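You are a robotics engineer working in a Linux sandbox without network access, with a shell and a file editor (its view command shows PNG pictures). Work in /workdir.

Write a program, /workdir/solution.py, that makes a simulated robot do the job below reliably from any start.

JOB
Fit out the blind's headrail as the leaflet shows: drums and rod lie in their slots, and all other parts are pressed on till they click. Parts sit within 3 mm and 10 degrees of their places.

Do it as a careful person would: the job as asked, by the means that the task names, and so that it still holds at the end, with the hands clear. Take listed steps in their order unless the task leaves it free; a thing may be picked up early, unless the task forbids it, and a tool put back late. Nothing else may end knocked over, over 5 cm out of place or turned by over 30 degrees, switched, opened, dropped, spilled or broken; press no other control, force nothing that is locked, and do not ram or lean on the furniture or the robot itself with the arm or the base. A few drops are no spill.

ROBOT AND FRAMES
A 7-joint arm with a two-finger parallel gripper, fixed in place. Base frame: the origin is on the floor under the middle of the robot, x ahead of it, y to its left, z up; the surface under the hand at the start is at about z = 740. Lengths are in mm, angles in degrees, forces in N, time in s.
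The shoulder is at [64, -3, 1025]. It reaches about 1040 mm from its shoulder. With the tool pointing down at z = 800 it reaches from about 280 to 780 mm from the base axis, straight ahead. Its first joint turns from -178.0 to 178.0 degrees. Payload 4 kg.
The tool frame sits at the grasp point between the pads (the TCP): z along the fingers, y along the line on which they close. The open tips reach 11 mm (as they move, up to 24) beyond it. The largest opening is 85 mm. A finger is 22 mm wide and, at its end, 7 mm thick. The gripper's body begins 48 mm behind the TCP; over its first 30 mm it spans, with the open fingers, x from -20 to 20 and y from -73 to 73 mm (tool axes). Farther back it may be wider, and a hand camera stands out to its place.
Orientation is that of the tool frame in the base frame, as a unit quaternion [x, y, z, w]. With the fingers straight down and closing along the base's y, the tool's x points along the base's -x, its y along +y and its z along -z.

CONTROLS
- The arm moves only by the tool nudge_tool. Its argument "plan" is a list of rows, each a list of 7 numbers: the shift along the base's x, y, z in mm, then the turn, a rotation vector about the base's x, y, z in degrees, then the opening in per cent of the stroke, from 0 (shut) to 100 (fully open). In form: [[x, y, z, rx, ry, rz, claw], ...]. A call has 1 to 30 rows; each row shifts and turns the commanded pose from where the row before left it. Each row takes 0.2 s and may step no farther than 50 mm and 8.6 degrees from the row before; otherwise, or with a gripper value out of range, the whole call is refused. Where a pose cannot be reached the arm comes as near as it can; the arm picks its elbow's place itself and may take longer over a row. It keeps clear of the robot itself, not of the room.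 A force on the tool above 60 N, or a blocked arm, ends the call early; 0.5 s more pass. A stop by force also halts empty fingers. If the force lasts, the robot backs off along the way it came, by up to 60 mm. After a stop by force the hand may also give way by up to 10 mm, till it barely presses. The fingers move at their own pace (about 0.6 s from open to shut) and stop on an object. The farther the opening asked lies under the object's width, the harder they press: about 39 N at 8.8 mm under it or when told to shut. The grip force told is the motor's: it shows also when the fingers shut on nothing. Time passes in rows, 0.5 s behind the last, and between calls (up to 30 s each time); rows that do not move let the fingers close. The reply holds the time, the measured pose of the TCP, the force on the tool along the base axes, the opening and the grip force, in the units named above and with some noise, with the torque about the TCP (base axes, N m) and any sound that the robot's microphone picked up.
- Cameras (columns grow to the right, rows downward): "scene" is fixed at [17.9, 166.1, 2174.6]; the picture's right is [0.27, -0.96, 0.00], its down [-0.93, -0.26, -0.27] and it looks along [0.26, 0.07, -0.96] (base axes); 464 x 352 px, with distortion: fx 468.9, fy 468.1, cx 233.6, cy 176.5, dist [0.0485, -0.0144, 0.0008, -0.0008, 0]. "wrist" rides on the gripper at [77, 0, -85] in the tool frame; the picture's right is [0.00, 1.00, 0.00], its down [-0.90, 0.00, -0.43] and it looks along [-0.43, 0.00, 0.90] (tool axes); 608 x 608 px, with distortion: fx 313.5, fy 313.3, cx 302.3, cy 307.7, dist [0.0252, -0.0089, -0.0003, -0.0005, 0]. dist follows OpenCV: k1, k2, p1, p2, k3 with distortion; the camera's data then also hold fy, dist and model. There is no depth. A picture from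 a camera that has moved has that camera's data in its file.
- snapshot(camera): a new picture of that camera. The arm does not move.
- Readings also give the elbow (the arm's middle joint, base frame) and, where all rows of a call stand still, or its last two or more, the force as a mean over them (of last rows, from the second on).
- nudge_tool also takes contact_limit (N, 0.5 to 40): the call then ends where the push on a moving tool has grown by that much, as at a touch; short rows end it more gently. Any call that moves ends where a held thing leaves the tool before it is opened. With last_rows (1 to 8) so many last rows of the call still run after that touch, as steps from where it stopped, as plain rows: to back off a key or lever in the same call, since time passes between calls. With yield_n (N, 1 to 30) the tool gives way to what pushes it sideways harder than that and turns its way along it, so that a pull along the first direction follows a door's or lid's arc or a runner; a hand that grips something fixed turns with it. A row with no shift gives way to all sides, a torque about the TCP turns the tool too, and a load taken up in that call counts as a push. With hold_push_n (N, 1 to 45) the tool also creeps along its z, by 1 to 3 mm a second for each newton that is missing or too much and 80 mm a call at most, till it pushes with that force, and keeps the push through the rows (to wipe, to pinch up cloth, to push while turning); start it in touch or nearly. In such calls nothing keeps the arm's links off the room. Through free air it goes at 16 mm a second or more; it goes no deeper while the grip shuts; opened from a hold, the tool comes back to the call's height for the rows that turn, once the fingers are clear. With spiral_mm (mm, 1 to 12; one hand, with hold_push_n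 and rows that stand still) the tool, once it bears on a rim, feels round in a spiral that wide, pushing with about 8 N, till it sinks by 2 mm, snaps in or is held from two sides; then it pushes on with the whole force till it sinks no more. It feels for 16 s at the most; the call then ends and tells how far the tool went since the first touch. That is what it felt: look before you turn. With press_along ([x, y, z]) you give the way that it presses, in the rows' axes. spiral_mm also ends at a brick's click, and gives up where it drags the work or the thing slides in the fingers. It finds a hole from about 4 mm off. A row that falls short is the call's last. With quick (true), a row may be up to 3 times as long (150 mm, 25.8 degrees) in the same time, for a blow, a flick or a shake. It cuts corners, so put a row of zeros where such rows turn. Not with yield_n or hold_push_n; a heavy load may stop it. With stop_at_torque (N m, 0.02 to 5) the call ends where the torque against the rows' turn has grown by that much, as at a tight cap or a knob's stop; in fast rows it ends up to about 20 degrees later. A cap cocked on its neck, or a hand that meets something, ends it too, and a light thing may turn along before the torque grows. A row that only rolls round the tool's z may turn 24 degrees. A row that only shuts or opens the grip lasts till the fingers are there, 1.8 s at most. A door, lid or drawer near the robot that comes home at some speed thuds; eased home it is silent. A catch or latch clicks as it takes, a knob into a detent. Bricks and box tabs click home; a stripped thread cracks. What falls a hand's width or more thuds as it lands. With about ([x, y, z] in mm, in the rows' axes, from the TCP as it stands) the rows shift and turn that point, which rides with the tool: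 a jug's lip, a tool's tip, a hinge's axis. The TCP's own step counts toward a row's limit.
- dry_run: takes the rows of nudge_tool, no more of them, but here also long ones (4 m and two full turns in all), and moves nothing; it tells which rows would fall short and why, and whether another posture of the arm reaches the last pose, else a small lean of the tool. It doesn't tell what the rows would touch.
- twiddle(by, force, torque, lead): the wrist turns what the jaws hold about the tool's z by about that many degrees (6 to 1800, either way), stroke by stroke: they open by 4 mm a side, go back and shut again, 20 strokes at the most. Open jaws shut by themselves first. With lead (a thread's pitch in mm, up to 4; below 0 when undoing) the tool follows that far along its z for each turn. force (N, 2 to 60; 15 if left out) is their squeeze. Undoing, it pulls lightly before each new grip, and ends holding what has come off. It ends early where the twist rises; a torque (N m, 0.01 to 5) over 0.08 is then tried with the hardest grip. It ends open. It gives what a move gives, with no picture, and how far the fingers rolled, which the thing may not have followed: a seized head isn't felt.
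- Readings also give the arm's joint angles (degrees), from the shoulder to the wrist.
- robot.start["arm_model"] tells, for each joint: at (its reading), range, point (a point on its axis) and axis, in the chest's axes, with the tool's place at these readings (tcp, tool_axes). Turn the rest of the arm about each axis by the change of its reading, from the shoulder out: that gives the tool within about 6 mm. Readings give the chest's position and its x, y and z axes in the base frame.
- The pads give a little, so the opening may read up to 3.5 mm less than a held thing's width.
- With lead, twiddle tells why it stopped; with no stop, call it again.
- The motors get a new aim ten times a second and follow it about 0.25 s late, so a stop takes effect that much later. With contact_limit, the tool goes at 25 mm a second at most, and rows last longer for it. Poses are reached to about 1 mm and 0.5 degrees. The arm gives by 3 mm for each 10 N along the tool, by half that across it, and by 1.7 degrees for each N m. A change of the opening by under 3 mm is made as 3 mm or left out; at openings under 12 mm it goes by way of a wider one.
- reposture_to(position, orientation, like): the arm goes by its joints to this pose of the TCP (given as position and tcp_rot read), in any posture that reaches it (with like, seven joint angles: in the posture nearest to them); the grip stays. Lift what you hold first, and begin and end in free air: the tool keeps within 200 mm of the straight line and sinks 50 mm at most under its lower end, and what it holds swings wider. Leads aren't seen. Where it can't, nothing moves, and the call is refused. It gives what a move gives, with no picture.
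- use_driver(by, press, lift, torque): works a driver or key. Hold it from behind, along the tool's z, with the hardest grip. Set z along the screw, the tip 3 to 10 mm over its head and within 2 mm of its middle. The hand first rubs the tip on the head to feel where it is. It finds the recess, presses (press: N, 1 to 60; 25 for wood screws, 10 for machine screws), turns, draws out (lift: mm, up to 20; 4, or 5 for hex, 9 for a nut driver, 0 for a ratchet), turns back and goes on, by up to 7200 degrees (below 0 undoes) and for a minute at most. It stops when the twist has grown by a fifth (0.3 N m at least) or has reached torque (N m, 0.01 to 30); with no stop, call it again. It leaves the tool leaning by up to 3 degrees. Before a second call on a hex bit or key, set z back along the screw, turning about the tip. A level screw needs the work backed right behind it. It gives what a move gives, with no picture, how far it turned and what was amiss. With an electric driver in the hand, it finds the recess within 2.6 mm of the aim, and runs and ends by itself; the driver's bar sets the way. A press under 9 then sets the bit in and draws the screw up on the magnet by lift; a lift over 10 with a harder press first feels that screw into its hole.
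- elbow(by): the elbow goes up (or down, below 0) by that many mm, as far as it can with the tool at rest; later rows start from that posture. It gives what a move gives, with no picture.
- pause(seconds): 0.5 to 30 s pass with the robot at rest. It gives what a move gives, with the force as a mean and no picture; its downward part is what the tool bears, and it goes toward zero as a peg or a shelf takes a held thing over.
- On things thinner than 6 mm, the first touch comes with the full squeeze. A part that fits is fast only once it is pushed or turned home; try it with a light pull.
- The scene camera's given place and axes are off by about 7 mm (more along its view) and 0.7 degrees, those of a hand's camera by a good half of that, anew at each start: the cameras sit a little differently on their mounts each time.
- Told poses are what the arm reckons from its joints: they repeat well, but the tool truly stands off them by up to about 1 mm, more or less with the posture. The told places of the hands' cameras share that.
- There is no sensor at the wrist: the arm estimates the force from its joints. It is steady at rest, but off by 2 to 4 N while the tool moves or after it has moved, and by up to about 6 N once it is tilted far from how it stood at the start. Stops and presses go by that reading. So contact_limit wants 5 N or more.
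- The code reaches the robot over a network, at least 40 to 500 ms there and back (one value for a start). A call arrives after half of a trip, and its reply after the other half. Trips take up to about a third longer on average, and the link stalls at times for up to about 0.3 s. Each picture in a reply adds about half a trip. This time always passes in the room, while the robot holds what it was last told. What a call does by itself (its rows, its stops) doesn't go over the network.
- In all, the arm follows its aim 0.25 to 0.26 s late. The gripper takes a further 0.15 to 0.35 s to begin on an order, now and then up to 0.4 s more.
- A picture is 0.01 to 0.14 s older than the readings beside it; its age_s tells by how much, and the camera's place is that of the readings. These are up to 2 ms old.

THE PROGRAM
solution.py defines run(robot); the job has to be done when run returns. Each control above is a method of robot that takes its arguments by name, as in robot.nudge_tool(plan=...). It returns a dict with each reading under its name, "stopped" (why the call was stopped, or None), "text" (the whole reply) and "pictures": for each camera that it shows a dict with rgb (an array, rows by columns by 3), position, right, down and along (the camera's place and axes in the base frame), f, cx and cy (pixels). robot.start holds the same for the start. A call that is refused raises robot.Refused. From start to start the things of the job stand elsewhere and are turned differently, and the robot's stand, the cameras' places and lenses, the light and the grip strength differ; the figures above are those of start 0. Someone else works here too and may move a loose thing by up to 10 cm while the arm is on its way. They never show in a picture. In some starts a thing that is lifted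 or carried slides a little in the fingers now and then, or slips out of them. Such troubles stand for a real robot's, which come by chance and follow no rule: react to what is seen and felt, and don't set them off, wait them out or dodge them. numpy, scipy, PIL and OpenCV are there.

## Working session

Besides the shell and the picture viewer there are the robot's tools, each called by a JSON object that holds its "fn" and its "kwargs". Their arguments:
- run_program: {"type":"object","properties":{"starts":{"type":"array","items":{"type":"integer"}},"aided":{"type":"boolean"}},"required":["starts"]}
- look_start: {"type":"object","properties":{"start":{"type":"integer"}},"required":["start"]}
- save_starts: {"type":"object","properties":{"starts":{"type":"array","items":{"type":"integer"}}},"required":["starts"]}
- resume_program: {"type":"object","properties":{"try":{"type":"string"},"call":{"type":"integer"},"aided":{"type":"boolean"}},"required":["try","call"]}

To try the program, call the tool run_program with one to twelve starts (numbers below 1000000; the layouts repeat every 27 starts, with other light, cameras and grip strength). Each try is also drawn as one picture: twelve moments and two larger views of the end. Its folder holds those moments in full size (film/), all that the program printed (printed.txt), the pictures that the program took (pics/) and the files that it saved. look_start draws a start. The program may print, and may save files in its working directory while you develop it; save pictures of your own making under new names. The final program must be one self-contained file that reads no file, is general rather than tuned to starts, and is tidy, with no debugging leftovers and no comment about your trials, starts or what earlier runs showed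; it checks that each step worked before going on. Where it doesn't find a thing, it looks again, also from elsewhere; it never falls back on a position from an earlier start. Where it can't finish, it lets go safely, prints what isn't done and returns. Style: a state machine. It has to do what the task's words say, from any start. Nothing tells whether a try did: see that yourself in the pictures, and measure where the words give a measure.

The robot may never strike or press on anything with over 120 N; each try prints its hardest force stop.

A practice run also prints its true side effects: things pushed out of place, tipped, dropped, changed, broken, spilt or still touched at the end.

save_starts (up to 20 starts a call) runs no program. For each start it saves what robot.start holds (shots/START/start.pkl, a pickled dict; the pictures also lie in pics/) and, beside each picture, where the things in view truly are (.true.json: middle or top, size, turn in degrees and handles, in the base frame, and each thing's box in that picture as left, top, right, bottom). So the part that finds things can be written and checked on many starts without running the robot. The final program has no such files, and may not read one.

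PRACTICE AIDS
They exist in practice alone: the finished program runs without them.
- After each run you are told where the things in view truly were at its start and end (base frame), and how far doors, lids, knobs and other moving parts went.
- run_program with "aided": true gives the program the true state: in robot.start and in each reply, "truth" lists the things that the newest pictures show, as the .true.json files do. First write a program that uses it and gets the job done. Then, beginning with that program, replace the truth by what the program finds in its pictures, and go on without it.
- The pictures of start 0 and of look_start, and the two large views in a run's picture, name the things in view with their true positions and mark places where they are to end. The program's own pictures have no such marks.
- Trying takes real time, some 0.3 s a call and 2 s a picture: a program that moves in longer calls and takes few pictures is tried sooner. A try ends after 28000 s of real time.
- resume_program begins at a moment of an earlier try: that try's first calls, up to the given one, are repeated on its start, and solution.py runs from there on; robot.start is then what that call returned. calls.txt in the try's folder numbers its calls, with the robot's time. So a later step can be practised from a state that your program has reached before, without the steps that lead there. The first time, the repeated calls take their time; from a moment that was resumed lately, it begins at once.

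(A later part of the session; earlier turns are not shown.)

{"fn": "run_program", "kwargs": {"starts": [1,2,3], "aided": true}}

```text
start 1: the program ran to its end; ended at 1072 s after 423 calls; force stops 0; side effects: none; picture: runs/017_start1/film.png
truly, at the start (base frame, mm): ladder drum middle [564.0, 7.0, 753.0], turned 33.0 degrees; ladder drum middle [504.0, 156.0, 753.0], turned 97.0 degrees; ladder drum middle [718.0, 119.0, 753.0], turned -79.0 degrees; tilt rod middle [588.0, 334.0, 759.0], turned -45.0 degrees; drum cradle middle [357.0, 587.0, 755.0], turned 24.0 degrees; drum cradle middle [234.0, 577.0, 755.0], turned 173.0 degrees; drum cradle middle [144.0, 328.0, 755.0], turned 65.0 degrees; tilt gear middle [410.0, 222.0, 755.0], turned 31.0 degrees; cord lock middle [925.0, 117.0, 756.0], turned -70.0 degrees; drum clip middle [328.0, 333.0, 752.0], turned 28.0 degrees; drum clip middle [259.0, 356.0, 752.0], turned 89.0 degrees; drum clip middle [377.0, 470.0, 752.0], turned 26.0 degrees; end brace middle [564.0, 296.0, 747.0], turned 32.0 degrees; end brace middle [191.0, 409.0, 747.0], turned -171.0 degrees; valance hook middle [675.0, 183.0, 750.0], turned 58.0 degrees; valance hook middle [775.0, -25.0, 750.0], turned 84.0 degrees
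truly, at the end (base frame, mm): ladder drum middle [504.0, 156.0, 753.0], turned 97.0 degrees; ladder drum middle [718.0, 119.0, 753.0], turned -79.0 degrees; tilt rod middle [588.0, 334.0, 759.0], turned -45.0 degrees; drum cradle middle [403.0, 368.0, 773.0], turned -45.0 degrees; drum cradle middle [622.0, 148.0, 773.0], turned -45.0 degrees; drum cradle middle [513.0, 258.0, 773.0], turned -45.0 degrees; tilt gear middle [356.0, 415.0, 781.0], turned -45.0 degrees; cord lock middle [413.0, 187.0, 763.0], turned 140.0 degrees; drum clip middle [328.0, 333.0, 752.0], turned 28.0 degrees; drum clip middle [259.0, 356.0, 752.0], turned 89.0 degrees; drum clip middle [377.0, 470.0, 752.0], turned 26.0 degrees; end brace middle [564.0, 296.0, 747.0], turned 32.0 degrees; end brace middle [191.0, 409.0, 747.0], turned -171.0 degrees; valance hook middle [675.0, 183.0, 750.0], turned 58.0 degrees; valance hook middle [775.0, -25.0, 750.0], turned 84.0 degrees; valance hook middle [796.0, 126.0, 750.0], turned -57.0 degrees
left 13 troubles 15 cpu 320

start 2: the program ran to its end; ended at 197 s after 72 calls; force stops 0; side effects: none; picture: runs/017_start2/film.png
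truly, at the start (base frame, mm): ladder drum middle [314.0, -169.0, 753.0], turned 109.0 degrees; ladder drum middle [430.0, -6.0, 753.0], turned -134.0 degrees; ladder drum middle [372.0, -287.0, 753.0], turned 124.0 degrees; tilt rod middle [602.0, -80.0, 759.0], turned -90.0 degrees; drum cradle middle [384.0, 226.0, 755.0], turned -46.0 degrees; drum cradle middle [347.0, 67.0, 755.0], turned -77.0 degrees; drum cradle middle [282.0, -73.0, 755.0], turned 132.0 degrees; tilt gear middle [625.0, 320.0, 755.0], turned -23.0 degrees; cord lock middle [659.0, -358.0, 756.0], turned -37.0 degrees; drum clip middle [294.0, 213.0, 752.0], turned 83.0 degrees; drum clip middle [588.0, 406.0, 752.0], turned 158.0 degrees; drum clip middle [537.0, 247.0, 752.0], turned 14.0 degrees; end brace middle [428.0, -360.0, 747.0], turned 50.0 degrees; end brace middle [364.0, -451.0, 747.0], turned -17.0 degrees; valance hook middle [381.0, -196.0, 750.0], turned 163.0 degrees; valance hook middle [283.0, -300.0, 750.0], turned -89.0 degrees
truly, at the end (base frame, mm): ladder drum middle [314.0, -169.0, 753.0], turned 109.0 degrees; ladder drum middle [430.0, -6.0, 753.0], turned -134.0 degrees; ladder drum middle [372.0, -287.0, 753.0], turned 124.0 degrees; tilt rod middle [602.0, -80.0, 759.0], turned -90.0 degrees; drum cradle middle [384.0, 226.0, 755.0], turned -46.0 degrees; drum cradle middle [495.0, 75.0, 773.0], turned -90.0 degrees; drum cradle middle [282.0, -73.0, 755.0], turned 132.0 degrees; tilt gear middle [625.0, 320.0, 755.0], turned -23.0 degrees; cord lock middle [659.0, -358.0, 756.0], turned -37.0 degrees; drum clip middle [294.0, 213.0, 752.0], turned 83.0 degrees; drum clip middle [588.0, 406.0, 752.0], turned 158.0 degrees; drum clip middle [537.0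, 247.0, 752.0], turned 14.0 degrees; end brace middle [428.0, -360.0, 747.0], turned 50.0 degrees; end brace middle [364.0, -451.0, 747.0], turned -17.0 degrees; valance hook middle [381.0, -196.0, 750.0], turned 163.0 degrees; valance hook middle [283.0, -300.0, 750.0], turned -89.0 degrees
left 16 troubles 13 cpu 69

start 3: the program ran to its end; ended at 802 s after 274 calls; force stops 0; side effects: none; picture: runs/017_start3/film.png
truly, at the start (base frame, mm): ladder drum middle [350.0, -396.0, 753.0], turned -117.0 degrees; ladder drum middle [-94.0, -349.0, 753.0], turned 100.0 degrees; ladder drum middle [92.0, -383.0, 753.0], turned -111.0 degrees; tilt rod middle [270.0, -552.0, 759.0], turned -180.0 degrees; drum cradle middle [361.0, -297.0, 755.0], turned 168.0 degrees; drum cradle middle [297.0, -279.0, 755.0], turned 7.0 degrees; drum cradle middle [307.0, -496.0, 755.0], turned 91.0 degrees; tilt gear middle [742.0, -441.0, 755.0], turned 113.0 degrees; cord lock middle [-115.0, -433.0, 756.0], turned 39.0 degrees; drum clip middle [531.0, -586.0, 752.0], turned 52.0 degrees; drum clip middle [563.0, -395.0, 752.0], turned 83.0 degrees; drum clip middle [610.0, -483.0, 752.0], turned -45.0 degrees; end brace middle [428.0, -282.0, 747.0], turned -104.0 degrees; end brace middle [126.0, -287.0, 747.0], turned -56.0 degrees; valance hook middle [205.0, -383.0, 750.0], turned 122.0 degrees; valance hook middle [-15.0, -566.0, 750.0], turned -38.0 degrees
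truly, at the end (base frame, mm): ladder drum middle [350.0, -396.0, 753.0], turned -117.0 degrees; ladder drum middle [-94.0, -349.0, 753.0], turned 100.0 degrees; ladder drum middle [92.0, -383.0, 753.0], turned -111.0 degrees; tilt rod middle [270.0, -552.0, 759.0], turned -180.0 degrees; drum cradle middle [115.0, -445.0, 773.0], turned -179.0 degrees; drum cradle middle [270.0, -445.0, 773.0], turned -180.0 degrees; drum cradle middle [425.0, -445.0, 773.0], turned -180.0 degrees; tilt gear middle [323.0, -280.0, 755.0], turned 40.0 degrees; cord lock middle [-115.0, -433.0, 756.0], turned 39.0 degrees; drum clip middle [531.0, -586.0, 752.0], turned 52.0 degrees; drum clip middle [563.0, -395.0, 752.0], turned 83.0 degrees; drum clip middle [610.0, -483.0, 752.0], turned -45.0 degrees; end brace middle [428.0, -282.0, 747.0], turned -104.0 degrees; end brace middle [126.0, -287.0, 747.0], turned -56.0 degrees; valance hook middle [205.0, -383.0, 750.0], turned 122.0 degrees; valance hook middle [-15.0, -566.0, 750.0], turned -38.0 degrees
left 14 troubles 23 cpu 370
```

```bash
cd /workdir; cat > dev/tr.sh <<'EOF'
#!/bin/bash
# troubles only, with line numbers
for f in /workdir/runs/$1*/log.txt; do echo "== $f" | sed 's/.workdir.runs.//'; awk '/^    pic/{p=$2} /^[A-Z_]+ t=/{s=$1" "$2} /^[a-z]+( [a-z]+)?: |^Not done|Error/{k=$0; if (k==last) n++; else { if (n) print "   (x" n+1 ")"; n=0; print NR, "p" p, s, substr($0,1,110)}; last=k} END{if (n) print "   (x" n+1 ")"}' $f; done
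EOF
chmod +x dev/tr.sh; dev/tr.sh 017
```

```text
== 017_start1/log.txt
39 p10 GRASP t=96 drum cradle: the fingers met something on their way down
   (x3)
433 p55 INSERT t=697 cord lock: it does not go in
   (x3)
545 p71 GRASP t=855 cord lock: the fingers met something on their way down
   (x9)
691 p87 GIVE_UP t=1072 Not done: cord lock, ladder drum, ladder drum, ladder drum, tilt rod, drum clip, drum clip, drum clip, end bra
== 017_start2/log.txt
40 p10 GRASP t=104 drum cradle: the fingers met something on their way down
93 p15 EXAMINE t=185 drum cradle: there is no close view of it
   (x12)
150 p15 GIVE_UP t=197 Not done: drum cradle, drum cradle, tilt gear, cord lock, ladder drum, ladder drum, ladder drum, tilt rod, dru
== 017_start3/log.txt
35 p8 GRASP t=103 drum cradle: the fingers met something on their way down
   (x10)
343 p43 INSERT t=641 drum cradle: it does not go in
454 p56 EXAMINE t=788 tilt gear: there is no close view of it
   (x12)
511 p56 GIVE_UP t=802 Not done: tilt gear, cord lock, ladder drum, ladder drum, ladder drum, tilt rod, drum clip, drum clip, drum cl
```

```bash
cd /workdir && ls && wc -l src/*.py && for s in 1 2 3; do echo == $s; bash dev/tr.sh 017_start$s; done
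```

```text
dev
pics
runs
shots
solution.py
src
start0
tmp
    96 src/00_head.py
   238 src/10_shapes.py
   221 src/20_view.py
   104 src/30_scene.py
   305 src/40_parts.py
    43 src/45_heights.py
   112 src/47_world.py
   177 src/50_arm.py
   100 src/55_pilot.py
   295 src/60_planner.py
   357 src/70_job.py
  2048 total
== 1
== 017_start1/log.txt
39 p10 GRASP t=96 drum cradle: the fingers met something on their way down
   (x3)
433 p55 INSERT t=697 cord lock: it does not go in
   (x3)
545 p71 GRASP t=855 cord lock: the fingers met something on their way down
   (x9)
691 p87 GIVE_UP t=1072 Not done: cord lock, ladder drum, ladder drum, ladder drum, tilt rod, drum clip, drum clip, drum clip, end bra
== 2
== 017_start2/log.txt
40 p10 GRASP t=104 drum cradle: the fingers met something on their way down
93 p15 EXAMINE t=185 drum cradle: there is no close view of it
   (x12)
150 p15 GIVE_UP t=197 Not done: drum cradle, drum cradle, tilt gear, cord lock, ladder drum, ladder drum, ladder drum, tilt rod, dru
== 3
== 017_start3/log.txt
35 p8 GRASP t=103 drum cradle: the fingers met something on their way down
   (x10)
343 p43 INSERT t=641 drum cradle: it does not go in
454 p56 EXAMINE t=788 tilt gear: there is no close view of it
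   (x12)
511 p56 GIVE_UP t=802 Not done: tilt gear, cord lock, ladder drum, ladder drum, ladder drum, tilt rod, drum clip, drum clip, drum cl
```

```bash
cd /workdir && cat src/70_job.py
```

```text
# ------------------------------------------------------------------------------ state machine

class State(enum.Enum):
    """Each state is a method of Job, which returns the next state or raises Trouble."""
    FIND_RAIL = 'find_rail'
    SURVEY = 'survey'
    CHOOSE = 'choose'
    SEARCH = 'search'
    EXAMINE = 'examine'
    APPROACH = 'approach'
    GRASP = 'grasp'
    CARRY = 'carry'
    SET_DOWN = 'set_down'
    LINE_UP = 'line_up'
    INSERT = 'insert'
    VERIFY = 'verify'
    TAMP = 'tamp'
    RECOVER = 'recover'
    INSPECT = 'inspect'
    GIVE_UP = 'give_up'
    PARK = 'park'
    DONE = 'done'


class Job:
    TROUBLES_PER_SEAT = 12

    def __init__(self, robot):
        self.arm, self.world = Arm(robot), World()
        self.pilot, self.planner = Pilot(self.arm, self.world), Planner(self.world, self.arm.kinematics)
        pictures = robot.start['pictures']
        self.views = [View(pictures['scene']), View(pictures['wrist'], self.arm.mount, self.arm.opening)]
        self.kind = self.seat = self.part = self.plan = self.goal = self.width = self.spill = None
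        self.held = None            # the pose in the tool's frame of the part in the hand
        self.troubles = collections.Counter()
        self.clicks = 0             # how many had been heard before the part went in

    def run(self):
        state = State.FIND_RAIL
        while state is not State.DONE:
            try:
                state = getattr(self, state.value)()
            except Trouble as trouble:
                print(f'{self.kind.name if self.kind else "start"}: {trouble}')
                self.troubles[self.seat] += 1
                state = State.RECOVER if self.tries < self.TROUBLES_PER_SEAT else State.GIVE_UP

    @property
    def tries(self):
        return self.troubles[self.seat]

    @property
    def load(self):
        return apply(self.held, self.kind.shape.skin(6)) if self.held is not None else Pilot.NOTHING

    def open_seats(self):
        filled = {(part.kind, part.seat) for part in self.world.parts}
        return [(kind, seat) for kind in ORDER for seat in kind.seats if (kind, seat) not in filled]

    # ---- getting to know the table

    def find_rail(self):
        world, (scene, first) = self.world, self.views[:2]
        locate_pads([first])
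        world.rail = search_rail(self.views)
        if world.rail is None:
            heading = turn(Z * (0, 45, -45, 90, -90)[self.tries % 5])
            self.views += filter(None, [self.pilot.look_at(apply(heading, [550, 0, TABLE]), 550)])
            raise Trouble('the rail is not in sight')
        view = self.pilot.look_at(apply(world.rail, [0, 60, 0]), 500, leans=(15, 0, 30))
        if view is None:
            raise Trouble('there is no view of the rail')
        yaws = [world.rail @ turn(Z * yaw) for yaw in span(-2.4, 2.4, 0.4)]
        rail = seek([first, view], RAIL, yaws, grid(span(-40, 40, 2.5), span(-40, 40, 2.5), [0]))
        world.rail, support = calibrate([first, view], rail)
        if support.mean() < 0.4:
            self.views.append(view)
            raise Trouble('what was taken for the rail is something else')
        leaflet = search_leaflet([scene, first, view], world.rail @ shift(0, 285, 0), 450, 165, 45, 10)
        world.leaflet = search_leaflet([view], leaflet, 30, 30, 5, 2)
        self.views = [view, first]
        return State.SURVEY

    def survey(self):
        world, views = self.world, []
        for x, y, side in ((-420, -150, 0), (-140, -150, 90), (140, -150, -90), (420, -150, 0),
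                           (420, 150, 0), (140, 110, 0), (-140, 110, 0), (-420, 150, 0)):
            turns = sorted((0, 40, -40, 90, -90), key=lambda yaw: abs(yaw - side))
            views += filter(None, [self.pilot.look_at(apply(world.rail, [x, y, 0]), 330, turns=turns)])
        world.rail, _ = calibrate(self.views + views, world.rail)
        world.learn_wood(self.views + views)
        world.locate_rod(self.views[:1] + views)
        for view in views:
            world.observe(view)
        return State.CHOOSE

    def choose(self):
        if not self.open_seats():
            return State.INSPECT
        self.kind, self.seat = self.open_seats()[0]
        parts = self.world.loose(self.kind)
        if not parts:
            return State.SEARCH
        place = apply(self.world.rail, self.seat)
        self.part = min(parts, key=lambda part: (not part.match.good, turns_left(part.up), norm(part.middle - place)))
        return State.APPROACH if self.part.examined else State.EXAMINE

    def search(self):
        """Look all over the table for a part of the kind that is next."""
        world, side = self.world, (0, 90, -90)[self.tries % 3]
        spots = apply(world.rail, grid(span(-540, 540, 220), span(-220, 340, 190), [0]))
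        while len(spots) and not world.loose(self.kind):
            nearest = norm(spots - self.arm.pose[:3, 3], axis=1).argmin()
            turns = sorted((0, 40, -40, 90, -90), key=lambda yaw: abs(yaw - side))
            view = self.pilot.look_at(spots[nearest], 300, turns=turns)
            if view and self.kind is ROD:
                world.locate_rod([view])
            elif view:
                world.observe(view)
            spots = np.delete(spots, nearest, axis=0)
        if not world.loose(self.kind):
            raise Trouble('none is to be seen')
        return State.CHOOSE

    def examine(self):
        """Take a close look at the chosen part, to tell how it lies."""
        world, part = self.world, self.part
        if part.kind is ROD:
            ends = apply(part.pose, [-190 * X, 190 * X])
            views = [self.pilot.look_at(part.middle, 420, leans=(35, 20)),
                     *(self.pilot.look_at(end, 210) for end in ends)]
            part = world.locate_rod([view for view in views if view])
            if part is None or part.match.edges < 0.5:
                raise Trouble('it is not where it was seen')
            part.examined = True
            return State.CHOOSE
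        turns = np.roll((0, 90, -90, 40, -40), -self.tries).tolist()
        view = self.pilot.look_at(part.middle, 185, turns=turns)
        if view is None:
            raise Trouble('there is no close view of it')
        world.parts.remove(part)
        world.observe(view)
        found = [other for other in world.loose(part.kind) if norm(other.middle - part.middle) < 40]
        for other in found:
            other.examined = other.match.good
        if not any(other.examined for other in found):
            raise Trouble('it does not lie as it was seen before')
        return State.CHOOSE

    # ---- taking a part

    def approach(self):
        """Choose a grip, go over the part, and see that it still lies as planned."""
        arm, world, part = self.arm, self.world, self.part
        for self.plan in itertools.islice(self.planner.plans(part, self.seat), 6):
            tool = part.pose @ self.plan.grip.tool
            arm.set_fingers(self.plan.grip.width + self.plan.room.slack)
            if self.pilot.travel(self.pilot.over(tool), self.plan.path):
                break
        else:
            raise Trouble('the hand cannot get at it')
        before = part.pose
        world.observe(arm.look())
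        if part not in world.parts or norm(difference(before, part.pose) * [1, 1, 1, 0.5, 0.5, 0.5]) > 5:
            raise Trouble('it has moved')
        if not Site(world, part, part.pose).admits(self.plan.grip, ROOMS[-1]):
            raise Trouble('something is in the way')
        return State.GRASP

    def grasp(self):
        arm, part, grip = self.arm, self.part, self.plan.grip
        tool = part.pose @ grip.tool
        arm.align(tool)
        arm.move(self.pilot.over(tool, clearance=6, floor=TABLE), pace=12)
        arm.move(tool, pace=4, contact_limit=10)
        if norm(difference(arm.pose, tool)[:3]) > 2:
            part.examined = False
            raise Trouble('the fingers met something on their way down')
        arm.set_fingers(0)
        if not -3 < arm.opening - grip.width < 3 if grip.flat else arm.opening < 4:
            arm.set_fingers(grip.width + self.plan.room.slack)
            part.examined = False
            raise Trouble('the fingers did not shut on it as planned')
        error = difference(np.eye(4), inv(arm.pose) @ tool)
        self.width, self.held = arm.opening, twist(error * [1, 0, 1, 0, 1, 0]) @ inv(grip.tool)
        self.world.parts.remove(part)
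        arm.step(3, pace=1.5)
        arm.move(shift(self.planner.sidestep(part), 3) @ arm.aim, pace=2)
        self.pilot.rise(self.load)
        self.check_hold()
        return State.CARRY

    def check_hold(self):
        if self.arm.stopped:
            self.arm.run([np.zeros(6)] * 4)
        if self.arm.opening < min(0.5 * self.width, 3.5):
            self.spill, self.held = apply(self.arm.pose @ self.held, self.kind.shape.centre), None
            raise Trouble('it slipped out of the fingers')

    def track(self):
        """See how the part sits in the fingers now. Returns the view."""
        self.check_hold()
        view = self.arm.look()
        evidence = self.world.evidence(view)
        seen = evidence.held_part(Part(self.kind, view.tool @ self.held), self.world.near(view.eye))
        if self.kind is ROD:        # its ends are out of sight
            seen.pose = seen.pose @ shift((inv(seen.pose) @ view.tool @ self.held)[0, 3], 0, 0)
        if seen.match.edges > 0.45:
            self.held = inv(view.tool) @ seen.pose
        return view

    def grip_as_it_is(self):
        return Grip(inv(self.held), self.width, 0, self.plan.grip.flat)

    def carry(self):
        """Take the part over its target. If the grip no longer suits that, choose another."""
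        for _ in range(4):
            tool = self.plan.target @ inv(self.held)
            arrived = self.pilot.travel(self.pilot.over(tool, self.load), [tool], self.load)
            self.check_hold()
            if not arrived:
                raise Trouble('the hand cannot get to where it is to go')
            view = self.track()
            self.world.observe(view, [(self.kind.shape, view.tool @ self.held)])
            if not self.planner.still_suits(self.plan, self.grip_as_it_is()):
                self.plan_set_down()
            elif norm(difference(tool, self.plan.target @ inv(self.held))[3:]) < 15:
                return State.LINE_UP if self.plan.seat else State.SET_DOWN
        raise Trouble('it keeps moving in the fingers')

    def plan_set_down(self):
        self.plan = self.planner.set_down(Part(self.kind, self.arm.pose @ self.held), self.grip_as_it_is())
        if self.plan is None:
            raise Trouble('there is no place to set it down')

    def let_go(self, slack):
        """Open the fingers and go up. The part stays where it is."""
        self.check_hold()
        self.part = Part(self.kind, self.arm.pose @ self.held, self.part.match)
        self.world.parts.append(self.part)
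        self.held = None
        self.arm.set_fingers(self.width + slack)
        self.arm.step(10, pace=4)
        self.pilot.rise()

    def set_down(self):
        arm, target = self.arm, self.plan.target
        tool = target @ inv(self.held)
        arm.align(tool)
        if arm.move(raised(tool, 6), pace=5, contact_limit=9):
            arm.move(raised(tool, -1.5), pace=1.5, contact_limit=6)
        if arm.pose[2, 3] - tool[2, 3] > 15:
            raise Trouble('it touched down too early')
        self.let_go(ROOMS[0].slack)
        self.part.pose = shift((self.part.middle - apply(target, self.kind.shape.centre)) * [1, 1, 0]) @ target
        self.world.observe(arm.look())
        return State.CHOOSE

    # ---- fitting it

    def rail_as_seen(self, view, held=()):
        """The rail's pose, fitted to its nearest edges, which makes up for the arm's small errors."""
        others = [*self.world.bodies()[3:], *held]
        return fit([view], RAIL, self.world.rail, (1, 1, 0.5, 0.05, 0.05, 0.1), self.world.rail, others,
                   (4, 3, 2, 1.5), 260)[0]

    def line_up(self):
        """Bring the part just over its seat, by sight."""
        arm, world = self.arm, self.world
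        seat = inv(world.rail) @ self.plan.target
        self.goal = self.plan.target @ inv(self.held)
        for _ in range(3):
            arm.align(self.goal)
            arm.move(self.pilot.over(self.goal, self.load, 7, TABLE), pace=5, rest=1, contact_limit=10)
            view = self.track()
            if not self.planner.still_suits(self.plan, self.grip_as_it_is()):
                raise Trouble('it has moved in the fingers')
            self.goal = self.rail_as_seen(view, [(self.kind.shape, view.tool @ self.held)]) @ seat @ inv(self.held)
            if norm(difference(arm.pose, self.goal)[[0, 1, 3, 4, 5]]) < 1.5:
                break
        arm.align(self.goal)
        return State.INSERT

    def insert(self):
        arm, goal = self.arm, self.goal
        self.clicks, idle = arm.clicks, arm.force[2]
        arm.move(raised(goal, 14), pace=3, contact_limit=8)
        if not arm.stopped:
            arm.move(raised(goal, -1), pace=1.5, contact_limit=7)
        self.check_hold()
        if arm.pose[2, 3] - goal[2, 3] > 5:
            raise Trouble('it does not go in')
        if self.kind.pressed:
            self.press(idle)
        self.let_go(RAIL_ROOMS[0].slack)
        self.part.seat = self.seat
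        return State.VERIFY

    def press(self, idle):
        """Press down bit by bit until it clicks, then ease off."""
        arm, top, pushed = self.arm, self.arm.pose[2, 3], 0
        while arm.clicks == self.clicks and arm.force[2] - idle < 38 and pushed < 24 and not (pushed and arm.stopped):
            arm.run([[0, 0, -1, 0, 0, 0]] * 2 + [np.zeros(6)] * 2)
            pushed += 2
        if pushed:
            arm.run([[0, 0, (pushed - top + arm.pose[2, 3]) / 2, 0, 0, 0]] * 2 + [np.zeros(6)] * 2)

    def misfit(self, view, part):
        """How far a part is from its seat: in mm and in degrees."""
        world = self.world
        rail = self.rail_as_seen(view)
        seen = world.evidence(view).refine(part, world.near(part.middle, part), (2, 2, 2, 3, 3, 3))
        errors = [difference(shift(part.seat) @ symmetry, inv(rail) @ seen.pose) for symmetry in part.kind.symmetries]
        return seen, min(errors, key=norm)

    def verify(self):
        part = self.part
        seen, error = self.misfit(self.arm.look(), part)
        print('  verify', error.round(1), 'edges %.2f' % seen.match.edges, 'clicks', self.arm.clicks - self.clicks)
        part.pose = self.plan.target
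        return State.CHOOSE

    def recover(self):
        if self.world.leaflet is None:
            return State.FIND_RAIL
        if self.held is not None:
            self.check_hold()
        self.pilot.rise(self.load)
        if self.held is not None:
            self.track()
            if self.plan is None or self.tries % 3 == 0 or not self.plan.seat:
                self.plan_set_down()
            return State.CARRY
        if self.spill is not None:
            spill, self.spill = self.spill, None
            view = self.pilot.look_at(np.r_[spill[:2], TABLE], 280)
            self.world.observe(view)
        return State.CHOOSE

    def inspect(self):
        for x in (-200, 0, 200):
            self.pilot.look_at(apply(self.world.rail, [x, 0, 40]), 200)
        return State.PARK

    def give_up(self):
        print('Not done:', ', '.join(kind.name for kind, _ in self.open_seats()))
        return State.DONE

    def park(self):
        self.arm.step(60)
        return State.DONE


def run(robot):
    Job(robot).run()
```

```bash
cd /workdir && cat src/00_head.py src/50_arm.py src/55_pilot.py
```

```text
"""Fit out a blind's headrail.

The program finds the rail, calibrates the hand camera on the rail and the finger pads, and
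surveys the table. It then fits the parts in the leaflet's order: each is stood upright if it
lies otherwise, taken from above, lined up with its seat by sight, put in and checked.

Lengths are in mm, angles in degrees, and poses are 4 x 4 matrices in the base frame.
The rail's frame has its origin on the table under the rail's middle, x from the TILT end to
the LOCK end and y to the back. A part's frame has the same axes when it sits in the rail, and
its origin in the middle of its underside.
"""
import collections
import enum
import functools
import itertools
from dataclasses import dataclass

import cv2
import numpy as np
from numpy.linalg import inv, norm
from scipy.spatial import ConvexHull
from scipy.spatial.transform import Rotation

TABLE = 740.0
X, Y, Z = np.eye(3)


class Trouble(Exception):
    """A step did not work out."""


# ------------------------------------------------------------------------------------ geometry

def unit(v):
    v = np.asarray(v, float)
    return v / norm(v, axis=-1, keepdims=True)


def shift(*offset):
    pose = np.eye(4)
    pose[:3, 3] = np.hstack(offset)
    return pose


def turn(vector):
    """The pose that turns by a rotation vector."""
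    pose = np.eye(4)
    pose[:3, :3] = cv2.Rodrigues(np.radians(np.asarray(vector, float)))[0]
    return pose


def frame(origin, z, x):
    """The pose with this z axis and an x axis as near as possible to the given one."""
    z = unit(z)
    x = unit(x - z * np.dot(x, z))
    pose = shift(origin)
    pose[:3, :3] = np.c_[x, np.cross(z, x), z]
    return pose


def apply(pose, points):
    return np.asarray(points, float) @ pose[:3, :3].T + pose[:3, 3]


def raised(pose, height):
    return shift(0, 0, height) @ pose


def twist(step):
    """The pose for a shift and a rotation vector, given as six numbers."""
    return shift(step[:3]) @ turn(step[3:])


def difference(start, end):
    """The shift and the rotation vector from one pose to another, in their common axes."""
    rotation = Rotation.from_matrix(end[:3, :3] @ start[:3, :3].T)
    return np.r_[end[:3, 3] - start[:3, 3], rotation.as_rotvec(degrees=True)]


def moved(pose, way):
    """A pose after a shift and a turn about its own origin, given as in difference()."""
    return shift(pose[:3, 3] + way[:3]) @ turn(way[3:]) @ shift(-pose[:3, 3]) @ pose


def angle_between(a, b):
    return np.degrees(np.arccos(np.clip(np.dot(unit(a), unit(b)), -1, 1)))


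def span(low, high, step):
    """Evenly spaced values from low to high, at most a step apart."""
    return np.linspace(low, high, int(np.ceil((high - low) / step - 1e-9)) + 1)


def grid(*axes):
    return np.stack(np.meshgrid(*axes, indexing='ij'), -1).reshape(-1, len(axes))


# ----------------------------------------------------------------------------------------- arm

class Kinematics:
    """The arm's joints and the tool's pose, from the model that the robot tells."""

    def __init__(self, start):
        model = start['arm_model']
        chest = np.eye(4)
        chest[:3] = np.c_[np.transpose(start['chest axes']), start['chest position']]
        self.zero, self.limits = np.array(model['at']), np.array(model['range'])
        self.limits[0] = -98, 98        # the robot's body stands behind the arm
        self.points = apply(chest, model['point'])
        self.axes = unit(model['axis']) @ chest[:3, :3].T
        axes = np.array(model['tool_axes'])
        self.tool = chest @ frame(model['tcp'], axes[2], axes[0])
        self.shoulder = self.points[1]
        self.wrist = apply(inv(self.tool), self.points[5])

    def forward(self, joints):
        """The tool's pose, and the place and axis of each joint."""
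        rotation, offset, points, axes = np.eye(3), np.zeros(3), [], []
        for axis, point, angle in zip(self.axes, self.points, np.radians(joints - self.zero)):
            points.append(rotation @ point + offset)
            axes.append(rotation @ axis)
            rotation = rotation @ cv2.Rodrigues(axis * angle)[0]
            offset = points[-1] - rotation @ point
        pose = np.eye(4)
        pose[:3] = np.c_[rotation, offset]
        return pose @ self.tool, np.array(points), np.array(axes)

    def solve(self, goal, joints):
        """The joints near these that reach a pose with the upper arm's roll kept, or None."""
        joints, free = np.array(joints, float), [0, 1, 3, 4, 5, 6]
        for _ in range(30):
            pose, points, axes = self.forward(joints)
            error = np.r_[(goal - pose)[:3, 3] / 300,
                          cv2.Rodrigues(goal[:3, :3] @ pose[:3, :3].T)[0].ravel()]
            if norm(error) < 1e-3:
                return (joints + 180) % 360 - 180
            rates = np.c_[np.cross(axes, pose[:3, 3] - points) / 300, axes][free].T
            step = rates.T @ np.linalg.solve(rates @ rates.T + 1e-3 * np.eye(6), error)
            joints[free] += np.degrees(step * min(1, 0.8 / abs(step).max()))
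        return None

    def strain(self, joints):
        """How awkward a posture is: near a limit, stretched out, or with a straight wrist."""
        if joints is None:
            return np.inf
        room = np.minimum(joints - self.limits[:, 0], self.limits[:, 1] - joints)
        if room.min() < 4 or joints[3] < 12:
            return np.inf
        return (np.maximum(20 - room, 0).sum() + max(35 - joints[3], 0)
                + max(20 - abs(joints[5]), 0) + 0.2 * abs(joints[2])) / 20

    def within_reach(self, goal):
        wrist = apply(goal, self.wrist) - self.shoulder
        return norm(wrist) < 730 and norm(wrist[:2]) > 260 and wrist[0] > -30

    def follow(self, joints, path):
        """The postures along a path of poses, and the greatest strain on it."""
        postures, strain = [], self.strain(joints)
        for pose in path:
            joints, before = self.solve(pose, joints), joints
            strain = max(strain, self.strain(joints))
            if strain == np.inf or abs(joints - before).max() > 50:
                return postures, np.inf
            postures.append(joints)
        return postures, strain

    def posture(self, goal, then=()):
        """The easiest joints for a pose from which the arm can go on along a path, and their strain."""
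        best = None, np.inf
        if all(self.within_reach(pose) for pose in (goal, *then)):
            wrist = apply(goal, self.wrist) - self.points[0]
            heading = np.degrees(np.arctan2(wrist[1], wrist[0])) * self.axes[0, 2]
            for roll in (0, 25, -25, 50, -50):
                joints = self.solve(goal, [heading, 35, roll, 85, 0, 60, 0])
                if joints is None:
                    continue
                flipped = (joints * [1, 1, 1, 1, 1, -1, 1] + [0, 0, 0, 0, 180, 0, 180] + 180) % 360 - 180
                for joints in (joints, self.solve(goal, flipped)):
                    if self.strain(joints) < best[1]:
                        best = min(best, (joints, self.follow(joints, then)[1]), key=lambda option: option[1])
                if best[1] < 0.3 + 0.01 * abs(roll):
                    break
        return best


def straight_paths(start, end):
    """Poses along the straight line between two, turning the short way round and the long way."""
    line = [pose[:3, 1] * [1, 1, 0] for pose in (start, end)]
    short = np.degrees(np.arctan2(np.cross(*line)[2], np.dot(*line)))
    for yaw in (short, short - 360 * np.sign(short)):
        way = difference(start, moved(end, np.r_[0, 0, 0, -yaw * Z]))
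        count = int(max(norm(way[:3]) / 60, (abs(yaw) + norm(way[3:])) / 15)) + 1
        yield [moved(moved(start, share * way), np.r_[0, 0, 0, share * yaw * Z])
               for share in np.arange(1, count + 1) / count]


class Arm:
    """The robot's controls, and what its last reply told."""

    STROKE = 85.2

    def __init__(self, robot):
        self.robot, self.kinematics = robot, Kinematics(robot.start)
        self.claw, self.clicks = 100.0, 0
        self.note(robot.start)
        self.aim = self.pose        # the commanded pose, from which the rows count
        self.mount = Mount(self.pose, robot.start['pictures']['wrist'])

    def note(self, reply):
        self.pose = shift(reply['position'])
        self.pose[:3, :3] = Rotation.from_quat(reply['tcp_rot']).as_matrix()
        self.joints, self.opening = np.array(reply['joint angles']), reply['opening']
        self.force = np.array(reply.get('mean force', reply['force']))
        self.stopped = reply['stopped']
        self.clicks += sum(reply['text'].count(word) for word in ('snap', 'click'))

    def run(self, steps, **options):
        """Run rows of shifts and turns. Tells whether they ran to their end."""
        for first in range(0, len(steps), 30):
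            rows = [[float(value) for value in (*step, self.claw)] for step in steps[first:first + 30]]
            self.note(self.robot.nudge_tool(plan=rows, **options))
            for step in steps[first:first + 30]:
                self.aim = moved(self.aim, np.asarray(step, float))
            if self.stopped:
                self.aim = self.pose
                return False
        return True

    def move(self, *path, pace=30, rest=0, **options):
        """Go straight from pose to pose, by at most pace mm a row."""
        steps = []
        for start, goal in zip((self.aim, *path), path):
            way = difference(start, goal)
            count = int(max(norm(way[:3]) / pace, norm(way[3:]) / 6)) + 1
            steps += [way / count] * count
        return self.run(steps + [np.zeros(6)] * rest, **options)

    def step(self, height, **options):
        """Go straight up, or down."""
        return self.move(raised(self.aim, height), **options)

    def align(self, goal):
        """Go straight over a pose, at the present height."""
        return self.move(raised(goal, self.aim[2, 3] - goal[2, 3]), rest=1)

    def set_fingers(self, opening):
        """Bring the fingers to an opening, or a little more. At 0 they shut on what is there."""
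        self.claw = min(100 * opening / self.STROKE, 100)
        self.run([np.zeros(6)] * 2)
        if self.opening < min(opening, self.STROKE) - 1.5:
            self.claw = min(self.claw + 100 * 3.2 / self.STROKE, 100)
            self.run([np.zeros(6)] * 2)

    def swing(self, joints, goal=None, halvings=3):
        """Go to a posture by the joints, in two halves if the whole way is refused. Tells whether
        the arm got there."""
        goal = self.kinematics.forward(joints)[0] if goal is None else goal
        try:
            self.note(self.robot.reposture_to(
                position=goal[:3, 3].tolist(), like=joints.tolist(),
                orientation=Rotation.from_matrix(goal[:3, :3]).as_quat().tolist()))
        except self.robot.Refused:
            return (halvings > 0 and self.swing((self.joints + joints) / 2, None, halvings - 1)
                    and self.swing(joints, goal, halvings - 1))
        arrived = norm(difference(self.pose, goal)) < 6
        self.aim = goal if arrived and not self.stopped else self.pose
        return arrived

    def look(self):
        """A new view from the hand. Its camera also tells the tool's pose more finely."""
        view = View(self.robot.snapshot(camera='wrist')['pictures']['wrist'], self.mount, self.opening)
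        self.pose = view.tool
        return view

class Pilot:
    """Takes the hand, and what it holds, through free air."""

    FLOOR = TABLE + 50          # a part that has been moved unseen could stand this high
    NOTHING = np.empty((0, 3))

    def __init__(self, arm, world):
        self.arm, self.world, self.kinematics = arm, world, arm.kinematics

    def clear(self, heights, joints, load, pose=None):
        """Whether the forearm, the hand and its load keep off everything in a posture."""
        tool, points, _ = self.kinematics.forward(joints)
        hand = np.vstack([*gripper_skin(round(self.arm.opening)), load])
        forearm = np.linspace(points[3], points[5], 8)[:, None] + grid(*[(-45, 0, 45)] * 2, [-55])
        return heights.gap(np.vstack([apply(tool if pose is None else pose, hand), *forearm]), 8) > 12

    def legs(self, heights, start, end, load):
        """The postures at which a clear way by the joints is cut into nearly straight legs."""
        path = np.linspace(start, end, int(abs(end - start).max() / 3) + 2)
        if not all(self.clear(heights, joints, load) for joints in path[1:]):
            return None
        places = np.array([self.kinematics.forward(joints)[0][:3, 3] for joints in path])
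        stops, first = [], 0
        for last in range(2, len(path)):
            bow = places[first:last + 1] - np.linspace(places[first], places[last], last - first + 1)
            if norm(bow, axis=1).max() > 90 or bow[:, 2].min() < -25:
                first = last - 1
                stops.append(path[first])
        return stops + [end]

    def route(self, heights, end, load):
        """The postures on a clear way, for which the shoulder draws the hand up if need be."""
        start, lift = self.arm.joints, np.array([0, -1, 0, 0, 0, 0.5, 0])
        if not self.clear(heights, end, load):
            return None
        for first, last in ((0, 0), (8, 0), (0, 8), (8, 8), (18, 18), (30, 30), (45, 45)):
            corners = [start] + [start + first * lift] * (first > 0) + [end + last * lift] * (last > 0) + [end]
            stops = []
            for a, b in zip(corners, corners[1:]):
                within = (abs(b) < self.kinematics.limits[:, 1]).all()
                legs = self.legs(heights, a, b, load) if within else None
                if legs is None:
                    break
                stops += legs
            else:
                return stops
        return None

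    def direct(self, heights, goal, then, load):
        """A path straight to a pose, raised where it has to be, if the arm's posture allows it."""
        hand = np.vstack([*gripper_skin(round(self.arm.opening)), load])
        for path in straight_paths(self.arm.aim, goal):
            lifts = [0] + [max(24 - heights.gap(apply(pose, hand), 30), 0) for pose in path[:-1]] + [0]
            lifts = np.max([lifts, lifts[1:] + [0], [0] + lifts[:-1]], axis=0)
            path = [raised(pose, lift) for pose, lift in zip([self.arm.aim, *path], lifts)] + [goal]
            postures, strain = self.kinematics.follow(self.arm.joints, [*path, *then])
            if strain < 1.6 and lifts.max() < 120 and all(
                    self.clear(heights, joints, load, pose) for joints, pose in zip(postures[1:], path[1:])):
                return path
        return None

    def travel(self, goal, then=(), load=NOTHING):
        """Go to a pose, in a posture that suits the path to follow. Tells whether the arm got there."""
        arm, heights = self.arm, self.world.heights(np.zeros(3), 2400, 4, floor=self.FLOOR)
        path = self.direct(heights, goal, then, load)
        if path and (not arm.move(*path) or norm(difference(arm.pose, goal)) < 6):
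            return not arm.stopped
        joints, _ = self.kinematics.posture(goal, then)
        stops = self.route(heights, joints, load) if joints is not None else None
        return stops is not None and all(map(arm.swing, stops[:-1])) and arm.swing(joints, goal)

    def over(self, tool, load=NOTHING, clearance=24, floor=FLOOR):
        """The pose straight above another in which the hand and its load are clear of everything."""
        points = apply(tool, np.vstack([*gripper_skin(round(self.arm.opening)), load]))
        gap = self.world.heights(tool[:3, 3], 800, 3, floor=floor).gap(points, 12)
        return raised(tool, max(clearance - gap, 0))

    def rise(self, load=NOTHING):
        """Go straight up into free air."""
        return self.arm.move(self.over(self.arm.aim, load), pace=12)

    def viewpoints(self, target, distance, turns=(0, 40, -40, 90, -90), leans=(0, 15, 30, 45)):
        """Tool poses from which the hand camera has a target clear of the fingers, easiest first."""
        outward = unit((target - self.kinematics.shoulder) * [1, 1, 0])
        eye = self.arm.mount.pose[:3, 3]
        for lean, yaw in sorted(itertools.product(leans, turns), key=lambda o: o[0] + turns.index(o[1]) * 4):
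            pose = turn(np.cross(outward, Z) * lean) @ turn(Z * yaw) @ frame(np.zeros(3), -Z, outward)
            pose = shift(target - apply(pose, eye + distance * unit([-0.14, 0, 1]))) @ pose
            if self.kinematics.posture(pose)[1] < 1.5:
                yield pose

    def look_at(self, target, distance, **ways):
        """A view of a target from about this far, or from farther where that is blocked."""
        for farther in (0, 60, 140):
            for pose in self.viewpoints(target, distance + farther, **ways):
                if self.travel(pose):
                    return self.arm.look()
        return None
```

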